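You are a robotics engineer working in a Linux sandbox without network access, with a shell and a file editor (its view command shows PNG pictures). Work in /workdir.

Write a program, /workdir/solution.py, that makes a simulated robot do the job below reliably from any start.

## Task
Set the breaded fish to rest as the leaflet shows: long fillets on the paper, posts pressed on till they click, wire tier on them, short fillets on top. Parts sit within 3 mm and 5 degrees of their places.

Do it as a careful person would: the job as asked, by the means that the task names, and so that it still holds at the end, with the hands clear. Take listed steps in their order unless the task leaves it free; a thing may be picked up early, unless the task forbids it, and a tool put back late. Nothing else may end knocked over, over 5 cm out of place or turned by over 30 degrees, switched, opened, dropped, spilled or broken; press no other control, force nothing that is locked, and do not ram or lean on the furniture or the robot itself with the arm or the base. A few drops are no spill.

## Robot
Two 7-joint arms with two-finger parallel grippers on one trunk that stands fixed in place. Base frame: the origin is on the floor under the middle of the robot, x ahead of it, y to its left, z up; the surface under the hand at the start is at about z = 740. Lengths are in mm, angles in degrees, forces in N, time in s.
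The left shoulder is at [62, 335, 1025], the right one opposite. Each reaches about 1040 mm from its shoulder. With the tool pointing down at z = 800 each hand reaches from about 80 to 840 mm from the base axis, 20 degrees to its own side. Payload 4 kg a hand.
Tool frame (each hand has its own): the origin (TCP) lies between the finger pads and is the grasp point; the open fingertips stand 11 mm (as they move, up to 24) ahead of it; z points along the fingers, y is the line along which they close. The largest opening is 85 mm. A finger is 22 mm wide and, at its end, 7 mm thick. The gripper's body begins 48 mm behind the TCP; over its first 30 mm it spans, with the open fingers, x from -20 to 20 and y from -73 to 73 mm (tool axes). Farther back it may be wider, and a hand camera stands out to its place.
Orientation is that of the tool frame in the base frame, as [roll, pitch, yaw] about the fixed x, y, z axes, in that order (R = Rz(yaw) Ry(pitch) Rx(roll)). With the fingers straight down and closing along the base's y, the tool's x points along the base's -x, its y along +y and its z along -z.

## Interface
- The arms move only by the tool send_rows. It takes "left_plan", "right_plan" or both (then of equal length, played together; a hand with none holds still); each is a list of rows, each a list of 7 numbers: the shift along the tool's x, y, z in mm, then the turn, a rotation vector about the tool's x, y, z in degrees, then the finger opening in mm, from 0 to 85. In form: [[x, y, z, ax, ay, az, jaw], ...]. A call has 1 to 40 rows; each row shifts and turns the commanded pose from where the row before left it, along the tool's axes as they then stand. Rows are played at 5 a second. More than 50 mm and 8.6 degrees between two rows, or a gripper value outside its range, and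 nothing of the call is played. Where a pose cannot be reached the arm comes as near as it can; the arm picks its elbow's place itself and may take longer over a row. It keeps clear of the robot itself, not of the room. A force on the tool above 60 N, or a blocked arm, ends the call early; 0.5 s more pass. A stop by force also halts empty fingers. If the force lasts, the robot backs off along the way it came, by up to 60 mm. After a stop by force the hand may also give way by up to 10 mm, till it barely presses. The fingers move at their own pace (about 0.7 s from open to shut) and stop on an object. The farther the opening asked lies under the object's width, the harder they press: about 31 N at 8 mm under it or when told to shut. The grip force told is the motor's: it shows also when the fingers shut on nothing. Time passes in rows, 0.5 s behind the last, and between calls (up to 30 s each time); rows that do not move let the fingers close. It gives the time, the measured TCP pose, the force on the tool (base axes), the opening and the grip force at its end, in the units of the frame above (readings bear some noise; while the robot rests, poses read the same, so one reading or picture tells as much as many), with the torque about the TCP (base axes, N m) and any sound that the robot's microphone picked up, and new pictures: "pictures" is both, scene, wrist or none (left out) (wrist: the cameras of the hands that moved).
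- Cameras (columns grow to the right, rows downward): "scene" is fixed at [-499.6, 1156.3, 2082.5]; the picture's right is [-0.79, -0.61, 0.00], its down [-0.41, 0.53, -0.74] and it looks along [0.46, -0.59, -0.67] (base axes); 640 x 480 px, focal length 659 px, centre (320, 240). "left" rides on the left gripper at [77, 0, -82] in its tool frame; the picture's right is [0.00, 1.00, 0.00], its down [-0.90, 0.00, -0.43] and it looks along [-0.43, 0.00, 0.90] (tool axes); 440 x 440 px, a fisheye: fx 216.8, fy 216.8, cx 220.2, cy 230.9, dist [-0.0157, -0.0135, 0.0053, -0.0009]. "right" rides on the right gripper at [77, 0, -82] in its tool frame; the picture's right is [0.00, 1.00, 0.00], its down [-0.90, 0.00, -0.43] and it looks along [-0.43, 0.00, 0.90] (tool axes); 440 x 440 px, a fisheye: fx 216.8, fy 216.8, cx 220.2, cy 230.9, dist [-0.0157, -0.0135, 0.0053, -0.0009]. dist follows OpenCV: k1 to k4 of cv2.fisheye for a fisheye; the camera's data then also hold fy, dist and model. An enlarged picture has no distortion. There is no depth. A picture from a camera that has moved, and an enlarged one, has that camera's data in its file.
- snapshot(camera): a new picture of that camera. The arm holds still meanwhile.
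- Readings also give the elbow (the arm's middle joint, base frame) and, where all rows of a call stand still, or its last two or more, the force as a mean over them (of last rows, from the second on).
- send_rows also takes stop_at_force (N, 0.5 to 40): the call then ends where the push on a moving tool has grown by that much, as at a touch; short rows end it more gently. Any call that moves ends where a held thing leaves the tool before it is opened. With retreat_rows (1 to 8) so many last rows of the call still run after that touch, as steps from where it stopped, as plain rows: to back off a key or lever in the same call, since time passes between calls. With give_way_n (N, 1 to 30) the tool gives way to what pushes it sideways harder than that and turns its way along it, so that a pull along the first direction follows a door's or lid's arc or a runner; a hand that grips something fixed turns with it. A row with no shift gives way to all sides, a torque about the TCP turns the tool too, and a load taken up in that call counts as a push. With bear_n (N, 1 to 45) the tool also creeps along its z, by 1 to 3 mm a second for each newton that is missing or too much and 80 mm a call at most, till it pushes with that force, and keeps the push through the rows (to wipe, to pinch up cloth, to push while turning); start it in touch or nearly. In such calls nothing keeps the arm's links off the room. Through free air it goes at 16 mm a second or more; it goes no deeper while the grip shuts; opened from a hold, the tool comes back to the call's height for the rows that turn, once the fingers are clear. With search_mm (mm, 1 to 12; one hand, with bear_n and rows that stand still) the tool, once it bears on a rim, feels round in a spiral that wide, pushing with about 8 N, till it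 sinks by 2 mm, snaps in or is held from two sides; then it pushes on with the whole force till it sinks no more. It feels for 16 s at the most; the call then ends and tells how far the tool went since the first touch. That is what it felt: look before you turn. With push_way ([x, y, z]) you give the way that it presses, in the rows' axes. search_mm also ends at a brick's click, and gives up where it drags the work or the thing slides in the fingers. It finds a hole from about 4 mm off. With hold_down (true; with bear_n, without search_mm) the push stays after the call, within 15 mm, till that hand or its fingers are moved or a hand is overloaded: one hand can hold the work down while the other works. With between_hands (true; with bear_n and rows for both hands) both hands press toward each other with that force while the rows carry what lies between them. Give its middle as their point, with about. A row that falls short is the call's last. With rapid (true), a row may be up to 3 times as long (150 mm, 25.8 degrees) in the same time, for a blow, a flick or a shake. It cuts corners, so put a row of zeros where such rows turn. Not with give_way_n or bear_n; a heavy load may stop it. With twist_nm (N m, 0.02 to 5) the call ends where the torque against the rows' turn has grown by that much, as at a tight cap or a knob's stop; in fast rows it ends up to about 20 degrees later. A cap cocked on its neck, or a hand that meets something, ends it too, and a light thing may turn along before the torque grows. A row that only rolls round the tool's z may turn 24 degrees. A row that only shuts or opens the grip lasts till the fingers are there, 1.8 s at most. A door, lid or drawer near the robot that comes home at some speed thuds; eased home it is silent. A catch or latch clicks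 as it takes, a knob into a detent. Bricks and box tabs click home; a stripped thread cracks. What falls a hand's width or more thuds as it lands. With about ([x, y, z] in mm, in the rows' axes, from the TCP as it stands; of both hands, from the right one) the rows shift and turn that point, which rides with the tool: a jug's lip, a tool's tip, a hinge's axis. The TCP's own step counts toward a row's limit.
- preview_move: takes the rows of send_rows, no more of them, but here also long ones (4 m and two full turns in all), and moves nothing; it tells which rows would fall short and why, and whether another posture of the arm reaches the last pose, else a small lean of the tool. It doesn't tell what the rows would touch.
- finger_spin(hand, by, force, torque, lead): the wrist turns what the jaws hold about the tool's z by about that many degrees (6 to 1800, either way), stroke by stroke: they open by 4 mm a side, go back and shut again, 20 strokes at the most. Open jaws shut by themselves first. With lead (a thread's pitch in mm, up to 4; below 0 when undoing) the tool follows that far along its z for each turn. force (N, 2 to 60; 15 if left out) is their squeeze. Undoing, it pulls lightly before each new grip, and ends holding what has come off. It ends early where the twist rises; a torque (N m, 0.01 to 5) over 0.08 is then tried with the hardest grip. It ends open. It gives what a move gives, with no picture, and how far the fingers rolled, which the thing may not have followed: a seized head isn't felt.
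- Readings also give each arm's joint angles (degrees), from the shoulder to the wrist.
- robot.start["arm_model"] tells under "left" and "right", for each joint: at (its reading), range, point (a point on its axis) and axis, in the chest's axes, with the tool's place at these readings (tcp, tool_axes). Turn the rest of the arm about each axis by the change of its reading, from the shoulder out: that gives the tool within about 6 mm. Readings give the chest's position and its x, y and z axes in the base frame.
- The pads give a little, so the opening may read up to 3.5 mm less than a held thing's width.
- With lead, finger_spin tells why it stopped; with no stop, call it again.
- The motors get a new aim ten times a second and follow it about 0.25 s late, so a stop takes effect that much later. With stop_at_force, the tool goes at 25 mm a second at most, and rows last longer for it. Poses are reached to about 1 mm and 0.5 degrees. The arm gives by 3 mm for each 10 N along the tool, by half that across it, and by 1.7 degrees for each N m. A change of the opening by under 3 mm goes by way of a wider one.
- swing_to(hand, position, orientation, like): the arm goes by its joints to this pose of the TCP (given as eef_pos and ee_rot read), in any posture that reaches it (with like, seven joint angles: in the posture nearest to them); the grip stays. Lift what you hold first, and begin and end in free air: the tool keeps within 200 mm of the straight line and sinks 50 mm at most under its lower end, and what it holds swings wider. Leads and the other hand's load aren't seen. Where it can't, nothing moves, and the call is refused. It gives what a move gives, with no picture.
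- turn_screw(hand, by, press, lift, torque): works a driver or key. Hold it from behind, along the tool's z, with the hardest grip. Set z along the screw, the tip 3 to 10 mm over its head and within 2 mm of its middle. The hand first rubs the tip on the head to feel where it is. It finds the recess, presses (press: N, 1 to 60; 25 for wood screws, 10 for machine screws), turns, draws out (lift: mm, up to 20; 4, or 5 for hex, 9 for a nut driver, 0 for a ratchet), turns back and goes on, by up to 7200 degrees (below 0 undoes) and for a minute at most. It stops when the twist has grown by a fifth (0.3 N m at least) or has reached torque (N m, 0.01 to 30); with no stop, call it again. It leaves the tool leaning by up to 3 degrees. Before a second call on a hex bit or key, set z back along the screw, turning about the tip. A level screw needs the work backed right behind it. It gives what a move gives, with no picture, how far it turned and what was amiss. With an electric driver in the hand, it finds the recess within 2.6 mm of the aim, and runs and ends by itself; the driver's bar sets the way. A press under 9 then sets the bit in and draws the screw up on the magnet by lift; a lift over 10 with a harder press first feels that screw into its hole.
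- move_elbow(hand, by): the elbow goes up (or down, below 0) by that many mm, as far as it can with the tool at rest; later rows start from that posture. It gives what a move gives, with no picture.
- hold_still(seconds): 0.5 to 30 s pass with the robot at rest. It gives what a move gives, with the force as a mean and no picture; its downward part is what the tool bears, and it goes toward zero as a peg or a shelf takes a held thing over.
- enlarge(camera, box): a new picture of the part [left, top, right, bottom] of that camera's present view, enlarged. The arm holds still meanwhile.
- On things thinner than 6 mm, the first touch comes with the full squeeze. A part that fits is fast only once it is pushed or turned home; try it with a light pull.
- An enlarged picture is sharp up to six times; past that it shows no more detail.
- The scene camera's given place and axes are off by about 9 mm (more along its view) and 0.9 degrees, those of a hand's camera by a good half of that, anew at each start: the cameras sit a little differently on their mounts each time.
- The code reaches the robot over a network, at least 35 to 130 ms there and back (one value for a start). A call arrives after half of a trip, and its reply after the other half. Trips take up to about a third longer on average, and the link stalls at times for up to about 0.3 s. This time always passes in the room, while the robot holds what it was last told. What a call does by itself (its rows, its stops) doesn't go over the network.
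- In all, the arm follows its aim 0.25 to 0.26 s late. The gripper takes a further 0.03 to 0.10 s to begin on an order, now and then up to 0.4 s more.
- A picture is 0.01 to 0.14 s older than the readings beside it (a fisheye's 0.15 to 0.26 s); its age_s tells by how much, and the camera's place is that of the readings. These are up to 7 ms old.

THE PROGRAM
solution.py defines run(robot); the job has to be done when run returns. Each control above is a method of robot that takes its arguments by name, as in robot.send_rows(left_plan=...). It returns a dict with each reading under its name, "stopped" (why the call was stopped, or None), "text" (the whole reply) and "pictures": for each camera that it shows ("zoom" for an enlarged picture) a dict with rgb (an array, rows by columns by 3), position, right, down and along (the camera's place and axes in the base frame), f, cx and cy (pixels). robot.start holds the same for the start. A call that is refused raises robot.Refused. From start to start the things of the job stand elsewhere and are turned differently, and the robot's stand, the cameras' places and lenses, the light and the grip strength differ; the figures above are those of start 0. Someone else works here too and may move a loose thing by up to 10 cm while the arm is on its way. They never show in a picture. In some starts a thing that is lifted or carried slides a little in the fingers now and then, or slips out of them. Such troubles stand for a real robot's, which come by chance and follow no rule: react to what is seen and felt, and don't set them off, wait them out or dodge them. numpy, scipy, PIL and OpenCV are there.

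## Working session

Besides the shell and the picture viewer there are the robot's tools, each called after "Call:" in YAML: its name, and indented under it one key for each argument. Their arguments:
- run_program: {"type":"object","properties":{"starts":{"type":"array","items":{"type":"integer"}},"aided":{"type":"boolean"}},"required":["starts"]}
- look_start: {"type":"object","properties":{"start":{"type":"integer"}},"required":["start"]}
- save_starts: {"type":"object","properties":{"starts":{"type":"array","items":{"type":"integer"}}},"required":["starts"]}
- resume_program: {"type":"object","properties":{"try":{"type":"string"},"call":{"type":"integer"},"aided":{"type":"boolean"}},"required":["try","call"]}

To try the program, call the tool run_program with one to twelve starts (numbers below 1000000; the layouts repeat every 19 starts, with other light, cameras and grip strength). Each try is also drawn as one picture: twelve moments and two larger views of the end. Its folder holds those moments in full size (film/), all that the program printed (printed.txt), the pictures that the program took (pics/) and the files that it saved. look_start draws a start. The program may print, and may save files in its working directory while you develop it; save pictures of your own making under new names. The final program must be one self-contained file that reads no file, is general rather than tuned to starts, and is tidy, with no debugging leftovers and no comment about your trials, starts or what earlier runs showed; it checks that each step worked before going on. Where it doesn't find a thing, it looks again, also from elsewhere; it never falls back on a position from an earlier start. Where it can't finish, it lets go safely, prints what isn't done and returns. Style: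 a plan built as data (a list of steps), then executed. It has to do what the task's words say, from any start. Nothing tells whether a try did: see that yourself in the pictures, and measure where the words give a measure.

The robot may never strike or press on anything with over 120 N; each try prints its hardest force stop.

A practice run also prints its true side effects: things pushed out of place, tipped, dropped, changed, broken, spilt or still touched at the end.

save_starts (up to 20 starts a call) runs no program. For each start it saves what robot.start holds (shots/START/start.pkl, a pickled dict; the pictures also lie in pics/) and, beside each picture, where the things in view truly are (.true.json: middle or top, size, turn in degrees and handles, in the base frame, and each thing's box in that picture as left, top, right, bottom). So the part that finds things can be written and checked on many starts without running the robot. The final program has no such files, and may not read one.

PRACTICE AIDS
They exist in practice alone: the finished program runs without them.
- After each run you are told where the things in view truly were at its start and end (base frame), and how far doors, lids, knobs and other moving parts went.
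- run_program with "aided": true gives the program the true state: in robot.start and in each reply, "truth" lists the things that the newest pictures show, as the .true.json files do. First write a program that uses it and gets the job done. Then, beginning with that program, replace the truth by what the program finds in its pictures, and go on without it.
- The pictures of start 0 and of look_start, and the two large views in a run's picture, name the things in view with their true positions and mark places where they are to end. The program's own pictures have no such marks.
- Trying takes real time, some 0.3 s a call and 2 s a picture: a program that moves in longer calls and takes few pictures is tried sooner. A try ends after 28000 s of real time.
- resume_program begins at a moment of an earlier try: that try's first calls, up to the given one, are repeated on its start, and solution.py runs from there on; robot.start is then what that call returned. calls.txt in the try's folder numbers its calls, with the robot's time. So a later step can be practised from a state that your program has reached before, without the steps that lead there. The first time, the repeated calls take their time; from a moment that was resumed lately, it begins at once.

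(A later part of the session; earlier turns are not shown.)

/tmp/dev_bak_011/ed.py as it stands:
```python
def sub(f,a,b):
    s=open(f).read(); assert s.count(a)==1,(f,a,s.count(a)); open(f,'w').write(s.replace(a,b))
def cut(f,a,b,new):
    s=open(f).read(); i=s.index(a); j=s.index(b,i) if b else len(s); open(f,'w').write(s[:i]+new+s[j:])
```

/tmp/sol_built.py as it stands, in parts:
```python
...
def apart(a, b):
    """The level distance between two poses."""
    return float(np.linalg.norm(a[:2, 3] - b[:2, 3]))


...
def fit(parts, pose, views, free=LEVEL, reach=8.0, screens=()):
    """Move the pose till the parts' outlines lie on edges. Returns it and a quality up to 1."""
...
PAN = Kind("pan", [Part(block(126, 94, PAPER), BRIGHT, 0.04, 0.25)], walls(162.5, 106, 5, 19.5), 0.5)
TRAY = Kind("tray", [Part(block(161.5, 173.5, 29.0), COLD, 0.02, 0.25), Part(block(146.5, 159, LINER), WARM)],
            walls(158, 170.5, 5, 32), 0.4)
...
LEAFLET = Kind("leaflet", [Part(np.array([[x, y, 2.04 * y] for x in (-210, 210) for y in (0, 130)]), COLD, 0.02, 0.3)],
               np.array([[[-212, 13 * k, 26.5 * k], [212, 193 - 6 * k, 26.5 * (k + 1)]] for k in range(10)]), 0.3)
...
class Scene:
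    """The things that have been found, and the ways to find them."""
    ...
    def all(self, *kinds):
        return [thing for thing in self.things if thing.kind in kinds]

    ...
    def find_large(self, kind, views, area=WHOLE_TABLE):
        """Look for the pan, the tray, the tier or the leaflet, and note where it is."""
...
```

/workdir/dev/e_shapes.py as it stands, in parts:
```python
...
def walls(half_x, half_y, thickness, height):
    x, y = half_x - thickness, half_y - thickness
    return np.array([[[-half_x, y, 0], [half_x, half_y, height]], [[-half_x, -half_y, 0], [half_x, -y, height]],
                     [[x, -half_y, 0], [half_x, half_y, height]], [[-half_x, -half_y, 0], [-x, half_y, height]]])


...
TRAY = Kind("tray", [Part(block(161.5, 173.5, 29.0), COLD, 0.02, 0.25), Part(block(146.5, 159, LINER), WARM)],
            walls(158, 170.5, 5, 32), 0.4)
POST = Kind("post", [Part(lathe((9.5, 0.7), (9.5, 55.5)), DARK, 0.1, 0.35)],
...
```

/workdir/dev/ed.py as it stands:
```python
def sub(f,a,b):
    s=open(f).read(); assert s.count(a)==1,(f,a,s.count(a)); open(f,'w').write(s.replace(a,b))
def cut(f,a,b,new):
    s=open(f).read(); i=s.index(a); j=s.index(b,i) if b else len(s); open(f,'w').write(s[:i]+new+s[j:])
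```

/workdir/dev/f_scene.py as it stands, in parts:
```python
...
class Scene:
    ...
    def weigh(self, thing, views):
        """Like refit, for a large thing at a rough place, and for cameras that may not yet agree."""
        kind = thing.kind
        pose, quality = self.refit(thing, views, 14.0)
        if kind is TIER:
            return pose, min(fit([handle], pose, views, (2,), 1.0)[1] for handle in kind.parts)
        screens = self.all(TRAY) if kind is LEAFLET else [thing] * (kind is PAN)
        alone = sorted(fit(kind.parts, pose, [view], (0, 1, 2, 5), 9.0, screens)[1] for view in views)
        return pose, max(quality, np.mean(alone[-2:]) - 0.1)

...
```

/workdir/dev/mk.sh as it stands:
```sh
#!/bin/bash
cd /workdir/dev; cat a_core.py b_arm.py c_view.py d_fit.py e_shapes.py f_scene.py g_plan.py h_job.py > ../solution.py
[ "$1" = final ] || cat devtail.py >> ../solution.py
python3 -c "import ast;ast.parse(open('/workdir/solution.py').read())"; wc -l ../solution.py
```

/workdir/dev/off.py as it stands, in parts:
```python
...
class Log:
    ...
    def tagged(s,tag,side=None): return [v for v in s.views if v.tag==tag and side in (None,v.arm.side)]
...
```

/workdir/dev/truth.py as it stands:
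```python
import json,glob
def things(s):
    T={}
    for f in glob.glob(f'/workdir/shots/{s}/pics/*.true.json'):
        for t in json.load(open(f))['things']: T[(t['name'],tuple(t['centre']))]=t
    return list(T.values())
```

```bash
cd /workdir/dev; cat h_job.py devtail.py
```

```text
# ---------------------------------------------------------------- doing the job

# Where the hands look from: x, y, z, yaw and lean. The second round is for what the first one missed.
ROUNDS = (
    [(400, -465, 960, 20, 0), (580, -465, 1000, 180, 15), (580, -220, 1000, 180, 15), (400, -220, 960, -20, 0),
     (400, 570, 960, -5, 0), (580, 560, 1000, 180, 15), (580, 300, 1000, 180, 15), (580, 40, 1000, 180, 15),
     (400, 40, 960, 0, 0), (410, 350, 960, 43, 0)],
    [(x, y, 910, 90, 15) for y in (-410, -250, -90, 70, 230, 390, 550) for x in (350, 510, 670)],
)
NEAR = 50.0  # the height of the last look before the fingers go down
DROOP = 3.0  # by about this angle the tier sags when it hangs by one handle


class Lost(Trouble):
    """A thing is not where it should be; the table has to be looked over again."""


@dataclass
class Held:
    arm: Arm
    thing: Thing      # its pose is where it was taken from
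    load: np.ndarray  # its pose in the tool frame


class Job:
    """The steps of the job. Each returns whether its aim is now met, and may be called again."""

    def __init__(self, robot):
        readings = dict(robot.start)
        self.arms = [Arm(robot, side, readings) for side in ("right", "left")]
        self.scene, self.views, self.held = Scene(), [], None
        self.lost = False  # whether the table has to be looked over again

    # -- moving

    def holds(self, arm):
        return self.held if self.held and self.held.arm is arm else None

    def other(self, arm):
        return self.arms[arm is self.arms[0]]

    def surroundings(self, arm):
        """The scene that an arm has to keep clear of, with what the other arm holds."""
        held = self.holds(self.other(arm))
        return Scene(self.scene.things + ([Thing(held.thing.kind, held.arm.pose @ held.load)] if held else []))

    def travel(self, arm, goal):
        """Take the hand, and what it holds, over all things and round the leaflet to a pose."""
        held = self.holds(arm)
        cloud, load = hand_cloud(round(max(arm.jaw, arm.width))), held and held.load
        if held:
            cloud = np.concatenate([cloud, apply(load, held.thing.kind.cloud)])
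        pace = 30.0 if held else 45.0
        if apart(arm.aim, goal) < 15.0 and mismatch(arm.aim, goal)[1] < 12.0:
            return arm.move(goal, pace=pace, load=load)
        scene, other = self.surroundings(arm), self.other(arm)
        relief, ceiling = scene.relief(spare=5.0), scene.ceiling + (20.0 if held and held.thing.kind is TIER else 0.0)
        ends = [raised(pose, max(ceiling - apply(pose, cloud)[:, 2].min(), 0.0)) for pose in (arm.aim, goal)]
        routes = []
        for share in (0.0, 0.25, 0.5, 0.8):
            vias = [shift(*(share * ([440.0, 150.0 * arm.outward] - end[:2, 3])), 30.0 * share) @ end for end in ends]
            route = [ends[0], *vias, ends[1]] if share else ends
            way = [pose for start, end in zip(route, route[1:]) for pose in arm.way(start, end, load)[1:-1]]
            if not any(relief.hits(apply(pose, cloud)) for pose in way):
                gap = min(arm.gap(pose, other, other.aim) for pose in way)
                routes.append((min(arm.room(*way), gap - 170.0, 0.0) - share, route))
                if routes[-1][0] >= -share:
                    break
        if not routes:
            raise Trouble(f"no free way for the {arm.side} hand")
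        stops = [arm.aim, *max(routes, key=lambda route: route[0])[1], goal]
        arm.move(*(b for a, b in zip(stops, stops[1:]) if sum(mismatch(a, b)) > 0.01 or b is goal), pace=pace, load=load)

    def go(self, arm, goal):
        """Travel once the other arm, if it is idle, is out of the way."""
        other = self.other(arm)
        if not self.holds(other) and apart(other.aim, other.park) > 20.0:
            self.park(other)
        self.travel(arm, goal)

    def park(self, arm):
        self.travel(arm, arm.park)
        arm.straighten()

    def free(self, arm, poses):
        """Those of the poses at which the hand can stand in free air."""
        scene, other = self.surroundings(arm), self.other(arm)
        relief, lowest = scene.relief(spare=12.0), scene.ceiling + (55.0 if self.holds(arm) else 15.0)
        waiting = other.aim if self.holds(other) else other.park
        return [pose for pose in poses if pose[2, 3] > lowest and arm.room(pose) > 2.0
                and arm.gap(pose, other, waiting) > 240.0 and relief.admits(pose, OPEN)]

    def look(self, arm, pose):
        if not self.holds(arm):
            arm.jaw = OPEN
        self.go(arm, pose)
        return arm.snapshot()

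    # -- looking

    def look_round(self, stations):
        views = []
        for x, y, z, yaw, lean in stations:
            arm = self.arms[y > 0]
            views += [self.look(arm, pose) for pose in self.free(arm, [shift(x, y, z) @ pointing(yaw, lean)])]
        return views

    def get_ready(self):
        for arm in self.arms:
            arm.jaw = OPEN
            arm.straighten()
            self.park(arm)
        return True

    def find_fixtures(self):
        """Find the pan, the tray and the leaflet."""
        self.views = self.look_round(ROUNDS[0])
        for kind in (PAN, TRAY, LEAFLET):
            if not self.scene.find_large(kind, self.views):
                raise Trouble(f"the {kind.name} was not found")
        return True

    def varied_poses(self, arm, point, count):
        """Poses from which the camera sees a point in ways that differ as much as may be."""
        aims = point, point + 80.0 * unit((arm.shoulder - point) * [1, 1, 0])
        looks = itertools.product(aims, range(0, 360, 30), (-12, 5, 22, 40), (210, 260, 320))
        poses = self.free(arm, [arm.looking(*look) for look in looks])
        if len(poses) < count:
            raise Trouble("there is no place to look from")
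        cameras = np.array(poses) @ arm.eye
        marks = np.hstack([cameras[:, :3, 0], cameras[:, :3, 3] / [250.0, 250.0, 80.0]])
        chosen = [cameras[:, 2, 2].argmin()]
        while len(chosen) < count:
            chosen.append(np.linalg.norm(marks[:, None] - marks[chosen], axis=2).min(1).argmax())
        return [poses[index] for index in chosen]

    def calibrate_camera(self, number):
        arm, pan = self.arms[number], self.scene.one(PAN)
        poses = self.varied_poses(arm, apply(pan.pose, PAPER * UP), 5)
        views = [self.look(arm, pose) for pose in sorted(poses, key=lambda pose: arm.posture(pose)[1])]
        earlier = [view for view in self.views if view.arm is arm and apart(view.camera, pan.pose) < 350.0]
        if not calibrate(arm, earlier + views, pan):
            self.views = []
            self.scene.find_large(PAN, views[-2:], around(pan.pose, 330.0))
            raise Trouble("the views of the pan do not agree")
        return True

    def find_parts(self):
        """Find every part that is not yet on the stand, looking again from nearer for what is missing."""
        scene, views, self.views = self.scene, self.views, []
        for number, stations in enumerate(ROUNDS):
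            views = views if views and not number else views + self.look_round(stations)
            scene.take_stock(views, 0.05 * number)
            if not scene.missing:
                self.lost = False
                return True
        raise Lost("not found: " + ", ".join(kind.name for kind in scene.missing))

    def side_views(self, arm, point, distances=(280, 340)):
        """Two views of a point from directions well apart."""
        looks = itertools.product(range(0, 360, 30), (-15, 10, 35, 55), distances)
        poses = self.free(arm, [arm.looking(point, *look) for look in looks])
        if len(poses) < 2:
            raise Trouble("there is no place to look from")
        sights = np.array([(pose @ arm.eye)[:3, 2] for pose in poses])
        rolls = np.array([arm.posture(pose)[1] for pose in poses])
        effort = 3.0 * np.abs(sights @ sights.T - 0.7) + sights[:, 2] + sights[:, None, 2]
        effort += (np.abs(rolls - arm.joints[6])[:, None] + np.abs(rolls - rolls[:, None])) / 900.0
        return [self.look(arm, poses[index]) for index in np.unravel_index(effort.argmin(), effort.shape)]

    def watch(self, thing, arm):
        """Bring a thing's pose up to date, from where the hand is or else from higher up. Returns the views."""
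        views = [arm.snapshot()]
        if not self.scene.confirm(thing, views):
            views = self.side_views(arm, thing.pose[:3, 3])
            if not self.scene.follow(thing, views):
                raise self.give_up(thing)
        return views

    def give_up(self, thing):
        self.scene.things.remove(thing)
        self.scene.doubted.append(thing)
        return Lost(f"a {thing.kind.name} is not where it was")

    def check_pan(self, arm, views):
        """See that the pan stands where it stood; if not, measure it anew."""
        scene, pan = self.scene, self.scene.one(PAN)
        pose, quality = scene.refit(pan, views, 4.0)
        if quality > PAN.sure and stray(PAN, pose, pan.pose) < 3.0:
            return scene.move_stand(towards(pan.pose, pan.pose, pose, 0.35))
        known = pan.pose
        scene.follow(pan, self.side_views(arm, apply(known, PAPER * UP)))
        pose, pan.pose = pan.pose, known
        scene.move_stand(pose)

    # -- taking and setting down

    def choose(self, kind, place):
        """The part for a place and its next move."""
        scene = self.scene
        things = [thing for thing in scene.all(kind) if thing.place == place]
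        things = things or [thing for thing in scene.all(kind) if thing.place is None]
        if not things:
            raise Lost(f"no {kind.name} is in sight")
        planners = [Planner(scene, self.arms, thing) for thing in things]
        options = [(planner.best(place), planner.thing) for planner in planners]
        if kind in FILLETS and not any(move for move, _ in options):
            options = [(planner.drag(), planner.thing) for planner in planners]
        options = [option for option in options if option[0]]
        if not options:
            raise Lost(f"the hands cannot get at a {kind.name}")
        return min(options, key=lambda each: each[0].cost - 30.0 * scene.one(PAN).covers(each[1].pose[:3, 3], 175, 120))

    def approach(self, thing, move):
        """Bring the hand over its grip, looking on the way. False if the move no longer suits what is seen."""
        scene, arm, planned, views = self.scene, move.arm, thing.pose, []
        for height in (max(scene.ceiling - planned[2, 3], NEAR) + 20.0, NEAR):
            arm.jaw = move.jaw
            self.go(arm, raised(thing.pose @ move.grip, height))
            views += self.watch(thing, arm)
            distance, angle = mismatch(planned, thing.pose)
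            if distance > 8.0 or angle > 10.0 or not scene.relief(thing, 0.0).admits(thing.pose @ move.grip, move.jaw):
                return False
        if thing.kind not in FILLETS:
            pose, quality = scene.refit(thing, views, 4.0)
            thing.pose = pose if quality > thing.kind.sure - 0.1 else thing.pose
        if len(views) > 2:
            arm.jaw = move.jaw
            self.go(arm, raised(thing.pose @ move.grip, NEAR))
        arm.ease(thing.pose @ move.grip, (40.0, 32.0))
        return True

    def take(self, thing, move):
        """Grip the thing and lift it. False if the move has to be planned anew."""
        arm, kind = move.arm, thing.kind
        if not self.approach(thing, move):
            return False
        tool = thing.pose @ move.grip
        if arm.lower(arm.pose[2, 3] - tool[2, 3], 5.0)["stopped"]:
            arm.move(raised(arm.aim, 3.5))
        arm.grip(max(kind.width - 16.0, 0.0))
        if abs(arm.width - kind.width) > 6.0:
            raise Lost(f"the fingers did not close on a {kind.name}")
        self.scene.things.remove(thing)
        self.held = Held(arm, thing, inverse(arm.pose) @ thing.pose)
        if kind is POST:
            self.held.load[1, 3] = 0.0
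        arm.move(raised(arm.aim, 25.0), pace=10.0)
        return True

    def see_load(self, views, reach=8.0):
        """Measure how the thing lies in the fingers."""
        arm, kind, load = self.held.arm, self.held.thing.kind, self.held.load
        if arm.width < kind.width - 7.0:
            raise Lost(f"a {kind.name} slipped out of the fingers")
        if kind is POST:
            tool, quality = fit([replace(FOOT, points=apply(load, FOOT.points))], arm.pose, views, (0, 1), 6.0)
            pose = tool @ load
        else:
            pose, quality = self.scene.refit(Thing(kind, arm.pose @ load), views, reach)
        if quality > kind.sure:
            self.held.load = inverse(arm.pose) @ pose

    def carry(self, spot, height):
        """Bring the load to a height over a spot on the pan."""
        self.go(self.held.arm, raised(self.over(spot), height))

    def over(self, spot):
        """The tool's pose that puts the load on a spot on the pan."""
        return self.scene.one(PAN).pose @ spot @ inverse(self.held.load)

    def show(self, spot):
        """Hold the load high over a spot, and measure both it and the pan."""
        self.carry(spot, max(self.scene.ceiling - TABLE - spot[2, 3], NEAR))
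        views = [self.held.arm.snapshot()]
        self.see_load(views)
        self.check_pan(self.held.arm, views)

    def let_go(self, place):
        """Open the fingers, lift the hand and note where the thing was left."""
        arm, thing = self.held.arm, self.held.thing
        thing.pose, thing.place, self.held = arm.pose @ self.held.load, place, None
        self.scene.things.append(thing)
        arm.grip(LET_GO[thing.kind])
        arm.move(raised(arm.aim, NEAR), pace=15.0)
        return thing

    # -- fillets

    def drag(self, fillet, move):
        """Slide a fillet along with a fingertip on its back."""
        arm, step = move.arm, (self.scene.one(PAN).pose @ move.spot - fillet.pose)[:3, 3]
        if self.approach(fillet, move):
            if not arm.lower(40.0, 3.0)["stopped"]:
                raise Lost("the fingers did not find the fillet")
            start, count = arm.pose, int(np.linalg.norm(step) / 4.0) + 1
            arm.bear(4.0, [step * max(i, 0) / count for i in range(-2, count + 1)])
            fillet.pose = shift(*(arm.pose - start)[:2, 3]) @ fillet.pose
            arm.move(raised(arm.aim, 2 * NEAR), pace=20.0)
            arm.grip(OPEN)
            self.watch(fillet, arm)

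    def move_fillet(self, fillet, move, place):
        arm = move.arm
        if not self.take(fillet, move):
            return
        self.show(move.spot)
        self.carry(move.spot, 20.0)
        self.see_load([arm.snapshot()])
        arm.ease(self.over(move.spot), (13.0, 8.0, 4.0))
        if not arm.lower(12.0, 3.0)["stopped"]:
            raise Lost("the fillet did not come to rest where it should")
        self.let_go(place if move.final else None)
        fillet.laid += move.final
        fillet.pose = flat(*fillet.pose[:2, 3], TABLE + move.spot[2, 3], yaw_of(fillet.pose))
        arm.jaw = OPEN
        arm.move(raised(arm.aim, 25.0))
        self.watch(fillet, arm)

    def sits(self, fillet, slack):
        """Whether a fillet is where it belongs, with more to spare the less often it has been laid."""
        if not fillet:
            return False
        distance, angle = mismatch(fillet.pose, self.scene.one(PAN).pose @ self.scene.spot(fillet.kind, fillet.place))
        return distance < min(1.3 + 0.3 * fillet.laid + slack, 2.6) and angle < 3.2

    def lay_fillet(self, kind, place, slack=0.0):
        if not self.sits(self.scene.one(kind, place), slack):
            move, fillet = self.choose(kind, place)
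            if move.jaw:
                self.move_fillet(fillet, move, place)
            else:
                self.drag(fillet, move)
        return self.sits(self.scene.one(kind, place), slack)

    def check_fillets(self, kind):
        """Look once more at a whole layer, and lay again what has moved."""
        pan = self.scene.one(PAN)
        arm = min(self.arms, key=lambda each: apart(each.aim, pan.pose))
        views = self.side_views(arm, apply(pan.pose, self.scene.spot(kind, 0)[2, 3] * UP), (220, 270))
        self.check_pan(arm, views)
        for fillet in self.scene.all(kind):
            if not self.scene.follow(fillet, views):
                raise self.give_up(fillet)
        return all(self.lay_fillet(kind, place, 0.7) for place in range(len(SLOTS)))

    def make_room(self):
        """Take short fillets that the stand would hem in over to the tray."""
        scene = self.scene
        stand = [(POST, number) for number in range(len(STUDS))] + [(TIER, 0)]
        built = Scene(Thing(kind, scene.one(PAN).pose @ scene.spot(kind, place), place) for kind, place in stand)
        built.things += scene.all(PAN, TRAY, LEAFLET, SHORT)
        for fillet in scene.all(SHORT):
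            if scene.one(PAN).covers(fillet.pose[:3, 3], 250, 190) and not Planner(built, self.arms, fillet).best(3):
                move = Planner(scene, self.arms, fillet).aside()
                if move and not scene.one(TRAY).covers(fillet.pose[:3, 3], 157, 170):
                    self.move_fillet(fillet, move, None)
                    return False
        return True

    # -- posts

    def push_home(self, stud):
        """Lower the held post on its stud and press. True once it has clicked, or holds against a light pull."""
        arm, seat = self.held.arm, self.over(stud)
        self.carry(stud, 32.0)
        arm.ease(seat, (26.0, 21.0, 18.0))
        told = arm.lower(24.0, 4.0)["text"]
        if arm.pose[2, 3] > seat[2, 3] + 6.0:
            told += arm.bear(12.0, np.zeros((5, 3)), search_mm=6.0)["text"]
        for force in (18.0, 28.0):
            if "snap" not in told and arm.pose[2, 3] < seat[2, 3] + 6.0:
                told += arm.bear(force, np.zeros((4, 3)))["text"]
        return "snap" in told or bool(arm.lower(-6.0, 2.5)["stopped"])

    def press_post(self, place):
        move, post = self.choose(POST, place)
        if not self.take(post, move):
            return False
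        for _ in range(3):
            self.show(shift(*(-0.8 * move.spot[:2, 3])) @ move.spot)
            if self.push_home(move.spot):
                self.let_go(place)
                post.pose = self.scene.one(PAN).pose @ move.spot
                return True
        raise Trouble("a post did not click")

    # -- the tier

    def seat_tier(self):
        """One hand carries the tier by a handle while the other one watches its far end."""
        move, tier = self.choose(TIER, 0)
        arm, other = move.arm, self.other(move.arm)
        if not self.take(tier, move):
            return False
        near, far = (np.array([side * np.sign(move.grip[0, 3]) * 140.0, 0.0, 36.0]) for side in (1, -1))
        self.held.load = self.held.load @ shift(*near) @ turn(y=DROOP * np.sign(far[0])) @ shift(*-near)
        self.carry(move.spot, NEAR)
        views = self.side_views(other, apply(arm.pose @ self.held.load, far), (220, 280))
        self.see_load(views + [arm.snapshot()], 14.0)
        arm.move(raised(self.over(move.spot), 36.0), pace=10.0)
        self.see_load([other.snapshot(), arm.snapshot()])
        arm.ease(self.over(move.spot), (31.0, 27.0, 24.0))
        arm.lower(30.0, 6.0)
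        self.let_go(0)
        seat = self.scene.one(PAN).pose @ move.spot
        tier.pose, quality = self.scene.refit(Thing(TIER, seat), [other.snapshot(), arm.snapshot()], 12.0)
        if quality < TIER.sure:
            raise self.give_up(tier)
        distance, angle = mismatch(tier.pose, seat)
        if distance > 3.5 or angle > 1.5:
            return False
        tier.pose = flat(*tier.pose[:2, 3], seat[2, 3], yaw_of(tier.pose))
        return True

    # -- ending and recovering

    def hands_clear(self):
        for arm in self.arms:
            self.park(arm)
        return True

    def recover(self):
        """Put back what is held, open the fingers and lift the hands."""
        held = self.held
        if held and held.arm.width > held.thing.kind.width - 7.0:
            origin = held.thing.pose
            with suppress(Trouble, held.arm.robot.Refused):
                held.arm.move(raised(held.arm.aim, 25.0), pace=15.0)
                self.go(held.arm, raised(origin, 25.0) @ inverse(held.load))
            held.arm.lower(held.arm.pose[2, 3] - TABLE - 15.0, 4.0)
            self.let_go(None)
        self.lost, self.held = self.lost or bool(self.held), None
        for arm in self.arms:
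            if arm.pose[2, 3] < self.scene.ceiling + 25.0:
                arm.grip(max(arm.jaw, arm.width + 8.0))
                arm.move(raised(arm.aim, self.scene.ceiling + 30.0 - arm.pose[2, 3]), pace=20.0)


@dataclass
class Step:
    aim: str
    action: object
    arguments: tuple = ()
    tries: int = 8


PLAN = [
    Step("get the arms ready", Job.get_ready),
    Step("find the pan, the tray and the leaflet", Job.find_fixtures, tries=3),
    *(Step(f"calibrate camera {number + 1} on the pan", Job.calibrate_camera, (number,), 4) for number in range(2)),
    Step("find the parts", Job.find_parts, tries=2),
    *(Step(f"lay long fillet {place + 1} on the paper", Job.lay_fillet, (LONG, place)) for place in range(4)),
    Step("make room round the pan", Job.make_room),
    *(Step(f"press post {place + 1} on till it clicks", Job.press_post, (place,)) for place in range(4)),
    Step("check the long fillets", Job.check_fillets, (LONG,)),
    Step("set the wire tier on the posts", Job.seat_tier),
    *(Step(f"lay short fillet {place + 1} on the tier", Job.lay_fillet, (SHORT, place)) for place in range(4)),
    Step("check the short fillets", Job.check_fillets, (SHORT,)),
    Step("take the hands away", Job.hands_clear),
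]


def carry_out(job, step, refused):
    """Try a step till its aim is met. Returns whether it is."""
    for _ in range(step.tries):
        try:
            if job.lost and step.action is not Job.find_parts:
                job.find_parts()
            if step.action(job, *step.arguments):
                return True
        except (Trouble, refused) as trouble:
            print(f"{step.aim}: {trouble}")
            job.lost |= isinstance(trouble, Lost)
            with suppress(Trouble, refused):
                job.recover()
    return False


def run(robot):
    job = Job(robot)
    for number, step in enumerate(PLAN):
        if not carry_out(job, step, robot.Refused):
            with suppress(Trouble, robot.Refused):
                job.hands_clear()
            print(f"Not done: {step.aim}, and the {len(PLAN) - number - 1} steps after it.")
            return
    print("The fish is set to rest.")


# ======== development only
import pickle as _pickle, time as _time, traceback as _tb
class Recorder:
    def __init__(self, robot):
        self._r=robot; self.start=robot.start; self.Refused=robot.Refused; self.log=[('start',{},self._pack(robot.start),'')]; self.tag=''; self.notes=[]
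    def _pack(self,r):
        r=dict(r)
        r['pictures']={c:{**p,'rgb':cv2.imencode('.png',np.ascontiguousarray(p['rgb']))[1].tobytes()} for c,p in (r.get('pictures') or {}).items()}
        return r
    def __getattr__(self,n):
        f=getattr(self._r,n)
        def g(**k):
            r=f(**k); self.log.append((n,k,self._pack(r),self.tag)); return r
        return g
    def save(self): _pickle.dump(self.log,open('log.pkl','wb')); _pickle.dump(self.notes,open('notes.pkl','wb'))
_run=run
def run(robot):
    robot=Recorder(robot)
    def simple(x):
        if isinstance(x,Thing): return ('Thing',x.kind.name,x.pose.copy(),x.place)
        if isinstance(x,Move): return ('Move',x.arm.side,x.grip,x.jaw,x.spot,x.cost,x.final)
        if isinstance(x,Kind): return x.name
        if isinstance(x,Arm): return x.side
        if isinstance(x,View): return ('View',x.call)
        if isinstance(x,(list,tuple)): return [simple(y) for y in x]
        return x
    v0=View.__init__
    def v1(self,*a): v0(self,*a); self.call=len(robot.log)-1
    View.__init__=v1
    jobs=[]
    def spy(cls,name,state=False):
        f=getattr(cls,name)
        def g(self,*a,**k):
            if cls is Job and not jobs: jobs.append(self)
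            before=simple(a); c0=len(robot.log)-1; out='raised'; t0=_time.process_time()
            if state: robot.tag=name
            try:
                r=f(self,*a,**k); out=simple(r); return r
            except Exception as e:
                out='raised '+repr(e); raise
            finally:
                j=jobs[0] if jobs else None
                robot.notes.append(dict(name=name,calls=(c0,len(robot.log)-1),args=before,out=out,cpu=_time.process_time()-t0,
                    things=simple(j.scene.things) if j else None,held=j and j.held and (j.held.arm.side,j.held.thing.kind.name,j.held.load.copy()),mounts=j and {a.side:a.eye.copy() for a in j.arms}))
        setattr(cls,name,g); return f,g
    for st in PLAN:
        n=st.action.__name__
        if n!='g' and getattr(Job,n).__name__!='g': spy(Job,n,True)
        if n!='g': st.action=getattr(Job,n)
    for n in ('choose','take','see_load','let_go','check_pan','watch','drag','recover','approach','push_home','side_views'):
        if hasattr(Job,n): spy(Job,n)
    for n in ('find_large','admit','take_stock'): spy(Scene,n)
    f0=fit; fits=[]
    def f1(parts,pose,views,*a,**k):
        r=f0(parts,pose,views,*a,**k); fits.append((len(robot.log)-1,[v.call for v in views],r[0],r[1])); return r
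    globals()['fit']=f1; robot.notes.append(dict(name='fits',calls=(0,0),args=[],out=fits,cpu=0,things=None,held=None,mounts=None))
    c0=calibrate
    def c1(arm,views,pan):
        r=c0(arm,views,pan); robot.notes.append(dict(name='calibrate',calls=(len(robot.log)-1,)*2,args=[arm.side,len(views)],out=r,cpu=0,things=None,held=None,mounts=None)); return r
    globals()['calibrate']=c1
    try: _run(robot)
    except Exception: _tb.print_exc(file=__import__('sys').stdout)
    finally: robot.save(); print('calls',len(robot.log),'pics',sum(len(x[2]['pictures']) for x in robot.log),'t',robot.log[-1][2]['time'],'cpu',round(_time.process_time()))
```

```bash
cd /workdir/dev; cat t_s8.py an.py show.py; ls /workdir/runs /workdir/tries 2>/dev/null | tail -20; ls /workdir
```

```text
from show import *
import itertools
if sys.argv[1]=='a':
  for f in sorted(glob.glob('/workdir/runs/01[23]*/log.pkl')):
    g=Log(S,f.split('/')[-2]); V=g.tagged('find_fixtures')[:10]; sc=Scene(); Q=[]; w0=sc.weigh
    def w(t,v): r=w0(t,v); Q.append(r); return r
    sc.weigh=w; out=[]
    for k in (PAN,TRAY,LEAFLET):
        Q.clear(); r=sc.find_large(k,V); Q.sort(key=lambda r:-r[1]); t=g.true(WORD[k])
        out.append(f"{k.name} {Q[0][0][:2,3].round()} {yaw_of(Q[0][0]):.0f} true {t and (t[0]['centre'][:2],t[0]['yaw'])} q {Q[0][1]:.2f}/{max([q for p,q in Q if apart(p,Q[0][0])>25]+[0]):.2f}")
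    print(g.name,*out,sep=' | ')
else:
  import t_plan
  for s in range(19):
    sc,_=t_plan.world(s); st=pickle.load(open(f'/workdir/shots/{s}/start.pkl','rb')); j=Job(types.SimpleNamespace(start=st))
    j.scene.things=[Thing(KINDS[t.kind.name],t.pose) for t in sc.things if t.kind.name in('pan','tray','leaflet')]; t0=time.time()
    o=[]
    for a in j.arms:
        P=j.varied_poses(a,apply(j.scene.one(PAN).pose,PAPER*UP),5); o.append(' '.join(f"({a.posture(p)[1]:.0f},{tilt_of(p@a.eye@turn(x=180)):.0f},{(p@a.eye)[2,3]-746:.0f})" for p in P))
    print(s,*o,round(time.time()-t0,1),sep=' | ')
import sys,time,re; sys.path.insert(0,'/workdir/dev')
from off import *
from truth import things
S=build('a_core','b_arm','c_view','d_fit','e_shapes','f_scene','g_plan','h_job'); globals().update({k:v for k,v in S.__dict__.items() if not k.startswith('_') and k!='run'})
np.set_printoptions(suppress=True,precision=2,linewidth=160)
KINDS={k.name:k for k in (LONG,SHORT,PAN,TRAY,POST,TIER,LEAFLET)}
WORD={LONG:'long',SHORT:'short',PAN:'pan',TRAY:'tray',POST:'post',TIER:'tier',LEAFLET:'leaflet'}
def load(pat):
    f=sorted(glob.glob(f'/workdir/runs/{pat}/log.pkl'))[-1]; g=Log(S,f.split('/')[-2]); g.notes=pickle.load(open(f.replace('log.pkl','notes.pkl'),'rb'))
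    m=[n['mounts'] for n in g.notes if n['mounts']][-1]
    for s,a in g.arms.items(): a.eye=m[s]
    g.by={v.call:v for v in g.views}; return g
def loads(pat):
    for f in sorted(glob.glob(f'/workdir/runs/{pat}/log.pkl')): yield load(f.split('/')[-2])
def scene_of(note):
    sc=Scene(); sc.things=[Thing(KINDS[k],p,pl) for _,k,p,pl in note['things']]; return sc
def draw(v,things,scale=2,gain=1.0,col=(255,0,255)):
    im=cv2.resize(np.clip(v.rgb*gain,0,255).astype('u1'),None,fx=scale,fy=scale,interpolation=cv2.INTER_CUBIC)
    for t in things:
        for p in t.kind.parts:
            P=apply(t.pose,p.silhouette(apply(inverse(t.pose),v.camera[:3,3]),72)); P=P[v.sees(P)]
            for q in v.project(P): cv2.circle(im,tuple(np.rint((q+.5)*scale-.5).astype(int).tolist()),1,col,-1)
    cv2.putText(im,str(v.call),(5,25),0,.8,(255,255,0),2); return im
from an import *
def truth_at(g,c,kind,pose):
    for i in range(c,max(c-3,-1),-1):
        T=[t for t in g.L[i][2].get('truth') or [] if WORD[kind] in t['name']]
        if T:
            mid=apply(pose,[0,0,{POST:36,TIER:21.5}.get(kind,10.5)]); t=min(T,key=lambda t:np.linalg.norm(mid-t['centre']))
            d=(mid-t['centre']); d=d if kind is POST else turn(z=-yaw_of(pose))[:3,:3]@d
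            return f"err {d.round(1)} "+('' if kind is POST else f"{wrap(yaw_of(pose)-t['yaw']):.1f}")+(f" tilt {t['tilt']}/{tilt_of(pose):.0f}" if t['tilt'] or tilt_of(pose)>1 else '')
    return 'no truth'
def show(g,lo=0,hi=1e9,only=None):
    for n in sorted(g.notes,key=lambda n:n['calls'][1]):
        c=n['calls'][1]; nm=n['name']
        if not lo<=c<=hi or nm in('admit','find_large','approach','fits') or only and nm not in only: continue
        s=''
        if nm=='choose' and not isinstance(n['out'],str):
            m,t=n['out']; s=f"{t[1]} at {t[2][:3,3].round()} {m[1]} jaw {m[3]} lean {tilt_of(m[2]@turn(y=180)):.0f} cost {m[5]:.1f} {'' if m[6] else 'NOT FINAL'}"
        elif nm=='watch':
            a=n['args'][0]; k=KINDS[a[1]]; c2=[t for t in n['things'] if t[1]==a[1]]
            if isinstance(n['out'],str): s=n['out']
            else:
                t=min(c2,key=lambda t:apart(t[2],a[2])); s=f"{a[1]} moved {(inverse(a[2])@t[2])[:3,3].round(1)} {wrap(yaw_of(t[2])-yaw_of(a[2])):.1f} "+truth_at(g,c,k,t[2])
        elif nm=='see_load' and n['held']:
            side,k,load=n['held']; tool=[v for v in g.views if v.call<=c and v.arm.side==side][-1].tool; s=f"{k} load {load[:3,3].round(1)} "+truth_at(g,c,KINDS[k],tool@load)
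        elif nm in('check_pan','calibrate_camera'):
            s=truth_at(g,c,PAN,scene_of(n).one(PAN).pose)+f" calls {n['calls']}"
        elif nm=='take_stock': s=str([(t[1][:2],*t[2][:2,3].round().astype(int).tolist()) for t in n['things']])
        else: s=f"{[a for a in n['args'] if isinstance(a,(str,int))]} -> {n['out'] if isinstance(n['out'],(str,bool,np.bool_,float)) else ''}"
        if nm in('watch','see_load','check_pan'): s+=' q '+' '.join([f'{f[3]:.2f}' for m in g.notes if m['name']=='fits' for f in m['out'] if f[0]==c][:3])
        print(c,f"t{g.L[c][2].get('time',0):.0f}" if 'time' in g.L[c][2] else '',nm,s)
def calls(g,lo,hi):
    for i in range(lo,hi+1):
        n,k,r,tag=g.L[i]
        if n=='snapshot': print(i,'snapshot',k['camera']); continue
        for s in ('left','right'):
            if s+'_plan' in k or k.get('hand')==s:
                extra=[l[:230] for l in r['text'].split('\n') if not re.match(r'(left|right)[_ ]|time|chest|truth',l)]
                print(i,n[:4],s[0],len(k.get(s+'_plan',[])),{a:b for a,b in k.items() if 'plan' not in a and a!='push_way'},r[s+'_eef_pos'],r[s+'_ee_rot'],'F',r[s+'_ft_force'],'w',r[s+'_grip_width'],*extra)
if __name__=='__main__':
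    g=load(sys.argv[1]); a=[int(x) for x in sys.argv[3:]]
    (calls if sys.argv[2:3]==['calls'] else show)(g,*a)
008_start21
008_start22
008_start25
008_start26
008_start29
008_start31
008_start32
008_start33
008_start35
008_start36
009_start19
010_start51
011_start51
012_start38
012_start51
013_start57
013_start58
013_start59
013_start65
013_start74
dev
my
pics
runs
shots
solution.py
start0
```

```bash
cd /workdir/dev; export OMP_NUM_THREADS=1 OPENBLAS_NUM_THREADS=1; cat > t_s10.py <<'E'
from show import *
for f in sorted(glob.glob('/workdir/runs/01[23]*/log.pkl')):
    g=Log(S,f.split('/')[-2]); V=g.tagged('find_fixtures')[:10]; sc=Scene(); Q=[]; w0=sc.weigh
    def w(t,v):
        r=w0(t,v); k=t.kind; scr=sc.all(TRAY) if k is LEAFLET else [t]*(k is PAN)
        full=sorted(fit([replace(p,hazy=0.08) for p in k.parts],r[0],[x],(0,1,2,5),5.0,scr)[1] for x in v)
        Q.append((*r,len(Q),np.mean(full[-2:]))); return r
    sc.weigh=w; out=[]
    for k in (PAN,TRAY,LEAFLET):
        Q.clear(); r=sc.find_large(k,V); Q.sort(key=lambda r:-r[1])
        R=[q for q in Q if apart(q[0],Q[0][0])>25][:2]
        out.append(f"{k.name} "+' '.join(f"#{q[2]} {q[1]:.2f}/{q[3]:.2f}" for q in [Q[0]]+R))
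    print(g.name,*out,sep=' | ')
E
timeout 550 python3 -u t_s10.py
```

```text
012_start38 | pan #0 0.75/0.77 #1 0.58/0.28 #3 0.40/0.09 | tray #0 0.65/0.63 #2 0.36/0.17 #1 0.21/0.09 | leaflet #0 0.73/0.72 #3 0.29/0.01 #1 0.28/-0.00
012_start51 | pan #0 0.77/0.79 #2 0.68/0.43 #3 0.40/0.20 | tray #0 0.59/0.63 #2 0.39/0.18 #1 0.19/0.03 | leaflet #0 0.76/0.75 #5 0.49/0.04 #16 0.46/0.02
013_start57 | pan #0 0.68/0.77 #1 0.51/0.22 #2 0.29/0.12 | tray #0 0.58/0.39 #1 0.22/0.01 #3 0.16/0.03 | leaflet #0 0.77/0.75 #1 0.29/-0.02 #6 0.25/0.00
013_start58 | pan #0 0.68/0.72 #1 0.47/0.18 #2 0.23/0.01 | tray #0 0.67/0.58 #1 0.25/-0.04 #3 0.23/0.03 | leaflet #5 0.71/0.73 #17 0.69/0.22 #13 0.67/0.17
013_start59 | pan #0 0.71/0.75 #1 0.35/0.04 #3 0.33/0.00 | tray #0 0.49/0.47 #1 0.15/0.00 #2 0.12/0.01 | leaflet #0 0.73/0.65 #2 0.52/0.10 #8 0.38/0.02
013_start65 | pan #0 0.67/0.73 #2 0.33/0.12 #1 0.30/0.12 | tray #0 0.57/0.17 #3 0.12/-0.01 #2 0.03/-0.02 | leaflet #0 0.76/0.75 #20 0.68/0.22 #6 0.60/0.21
013_start74 | pan #0 0.72/0.70 #1 0.53/0.27 #2 0.32/0.03 | tray #0 0.48/0.29 #2 0.10/0.00 #1 0.07/-0.03 | leaflet #0 0.72/0.75 #8 0.66/0.20 #5 0.52/0.14
```

```bash
cd /workdir/dev; export OMP_NUM_THREADS=1 OPENBLAS_NUM_THREADS=1; python3 - <<'E'
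from ed import *
sub('f_scene.py','''        alone = sorted(fit(kind.parts, pose, [view], (0, 1, 2, 5), 9.0, screens)[1] for view in views)
        return pose, max(quality, np.mean(alone[-2:]) - 0.1)''','''        whole = [replace(part, hazy=0.1) for part in kind.parts]
        alone = np.mean(sorted(fit(whole, pose, [view], (0, 1, 2, 5), 9.0, screens)[1] for view in views)[-2:])
        return pose, (max(quality, alone) + alone) / 2''')
E
timeout 550 python3 -u t_s8.py a
```

```text
012_start38 | pan [458.  61.] -90 true ([465.0, 55.0], -90.0) q 0.77/0.40 | tray [ 461. -302.] -90 true ([460.0, -300.0], -90.0) q 0.65/0.22 | leaflet [703. 124.] -80 true ([805.0, 139.0], -80.0) q 0.73/0.17
012_start51 | pan [457. 142.] -180 true ([458.0, 140.0], -180.0) q 0.79/0.58 | tray [ 506. -242.] -90 true ([510.0, -250.0], -90.0) q 0.64/0.22 | leaflet [762. 111.] -93 true [] q 0.76/0.27
013_start57 | pan [466.  60.] -91 true ([465.0, 55.0], -90.0) q 0.77/0.28 | tray [ 464. -296.] -90 true ([460.0, -300.0], -90.0) q 0.63/0.10 | leaflet [707. 122.] -80 true ([805.0, 139.0], -80.0) q 0.76/0.15
013_start58 | pan [617. 157.] -91 true ([615.0, 155.0], -90.0) q 0.73/0.35 | tray [ 607. -197.] -90 true ([610.0, -200.0], -90.0) q 0.63/0.14 | leaflet [866. 223.] -91 true [] q 0.73/0.57
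013_start59 | pan [514.  56.] -90 true ([515.0, 55.0], -90.0) q 0.75/0.12 | tray [ 509. -297.] -89 true ([510.0, -300.0], -90.0) q 0.50/0.06 | leaflet [750.   2.] -100 true [] q 0.70/0.33
013_start65 | pan [644. 151.] -88 true ([642.0, 151.0], -88.0) q 0.74/0.16 | tray [ 611. -185.] -89 true ([610.0, -200.0], -90.0) q 0.58/0.06 | leaflet [854. 160.] -82 true [] q 0.76/0.45
013_start74 | pan [571.  56.] -92 true ([566.0, 53.0], -92.0) q 0.71/0.40 | tray [ 555. -297.] -91 true ([560.0, -300.0], -90.0) q 0.47/0.05 | leaflet [820.  79.] -96 true [] q 0.75/0.45
```

```bash
cd /workdir/dev; python3 - <<'E'
from ed import *
sub('e_shapes.py','walls(158, 170.5, 5, 32), 0.4)','walls(158, 170.5, 5, 32), 0.33)')
E
./mk.sh; wc -l ../solution.py; python3 -c "import ast;ast.parse(open('/workdir/solution.py').read())"
```

```text
1613 ../solution.py
1613 ../solution.py
```

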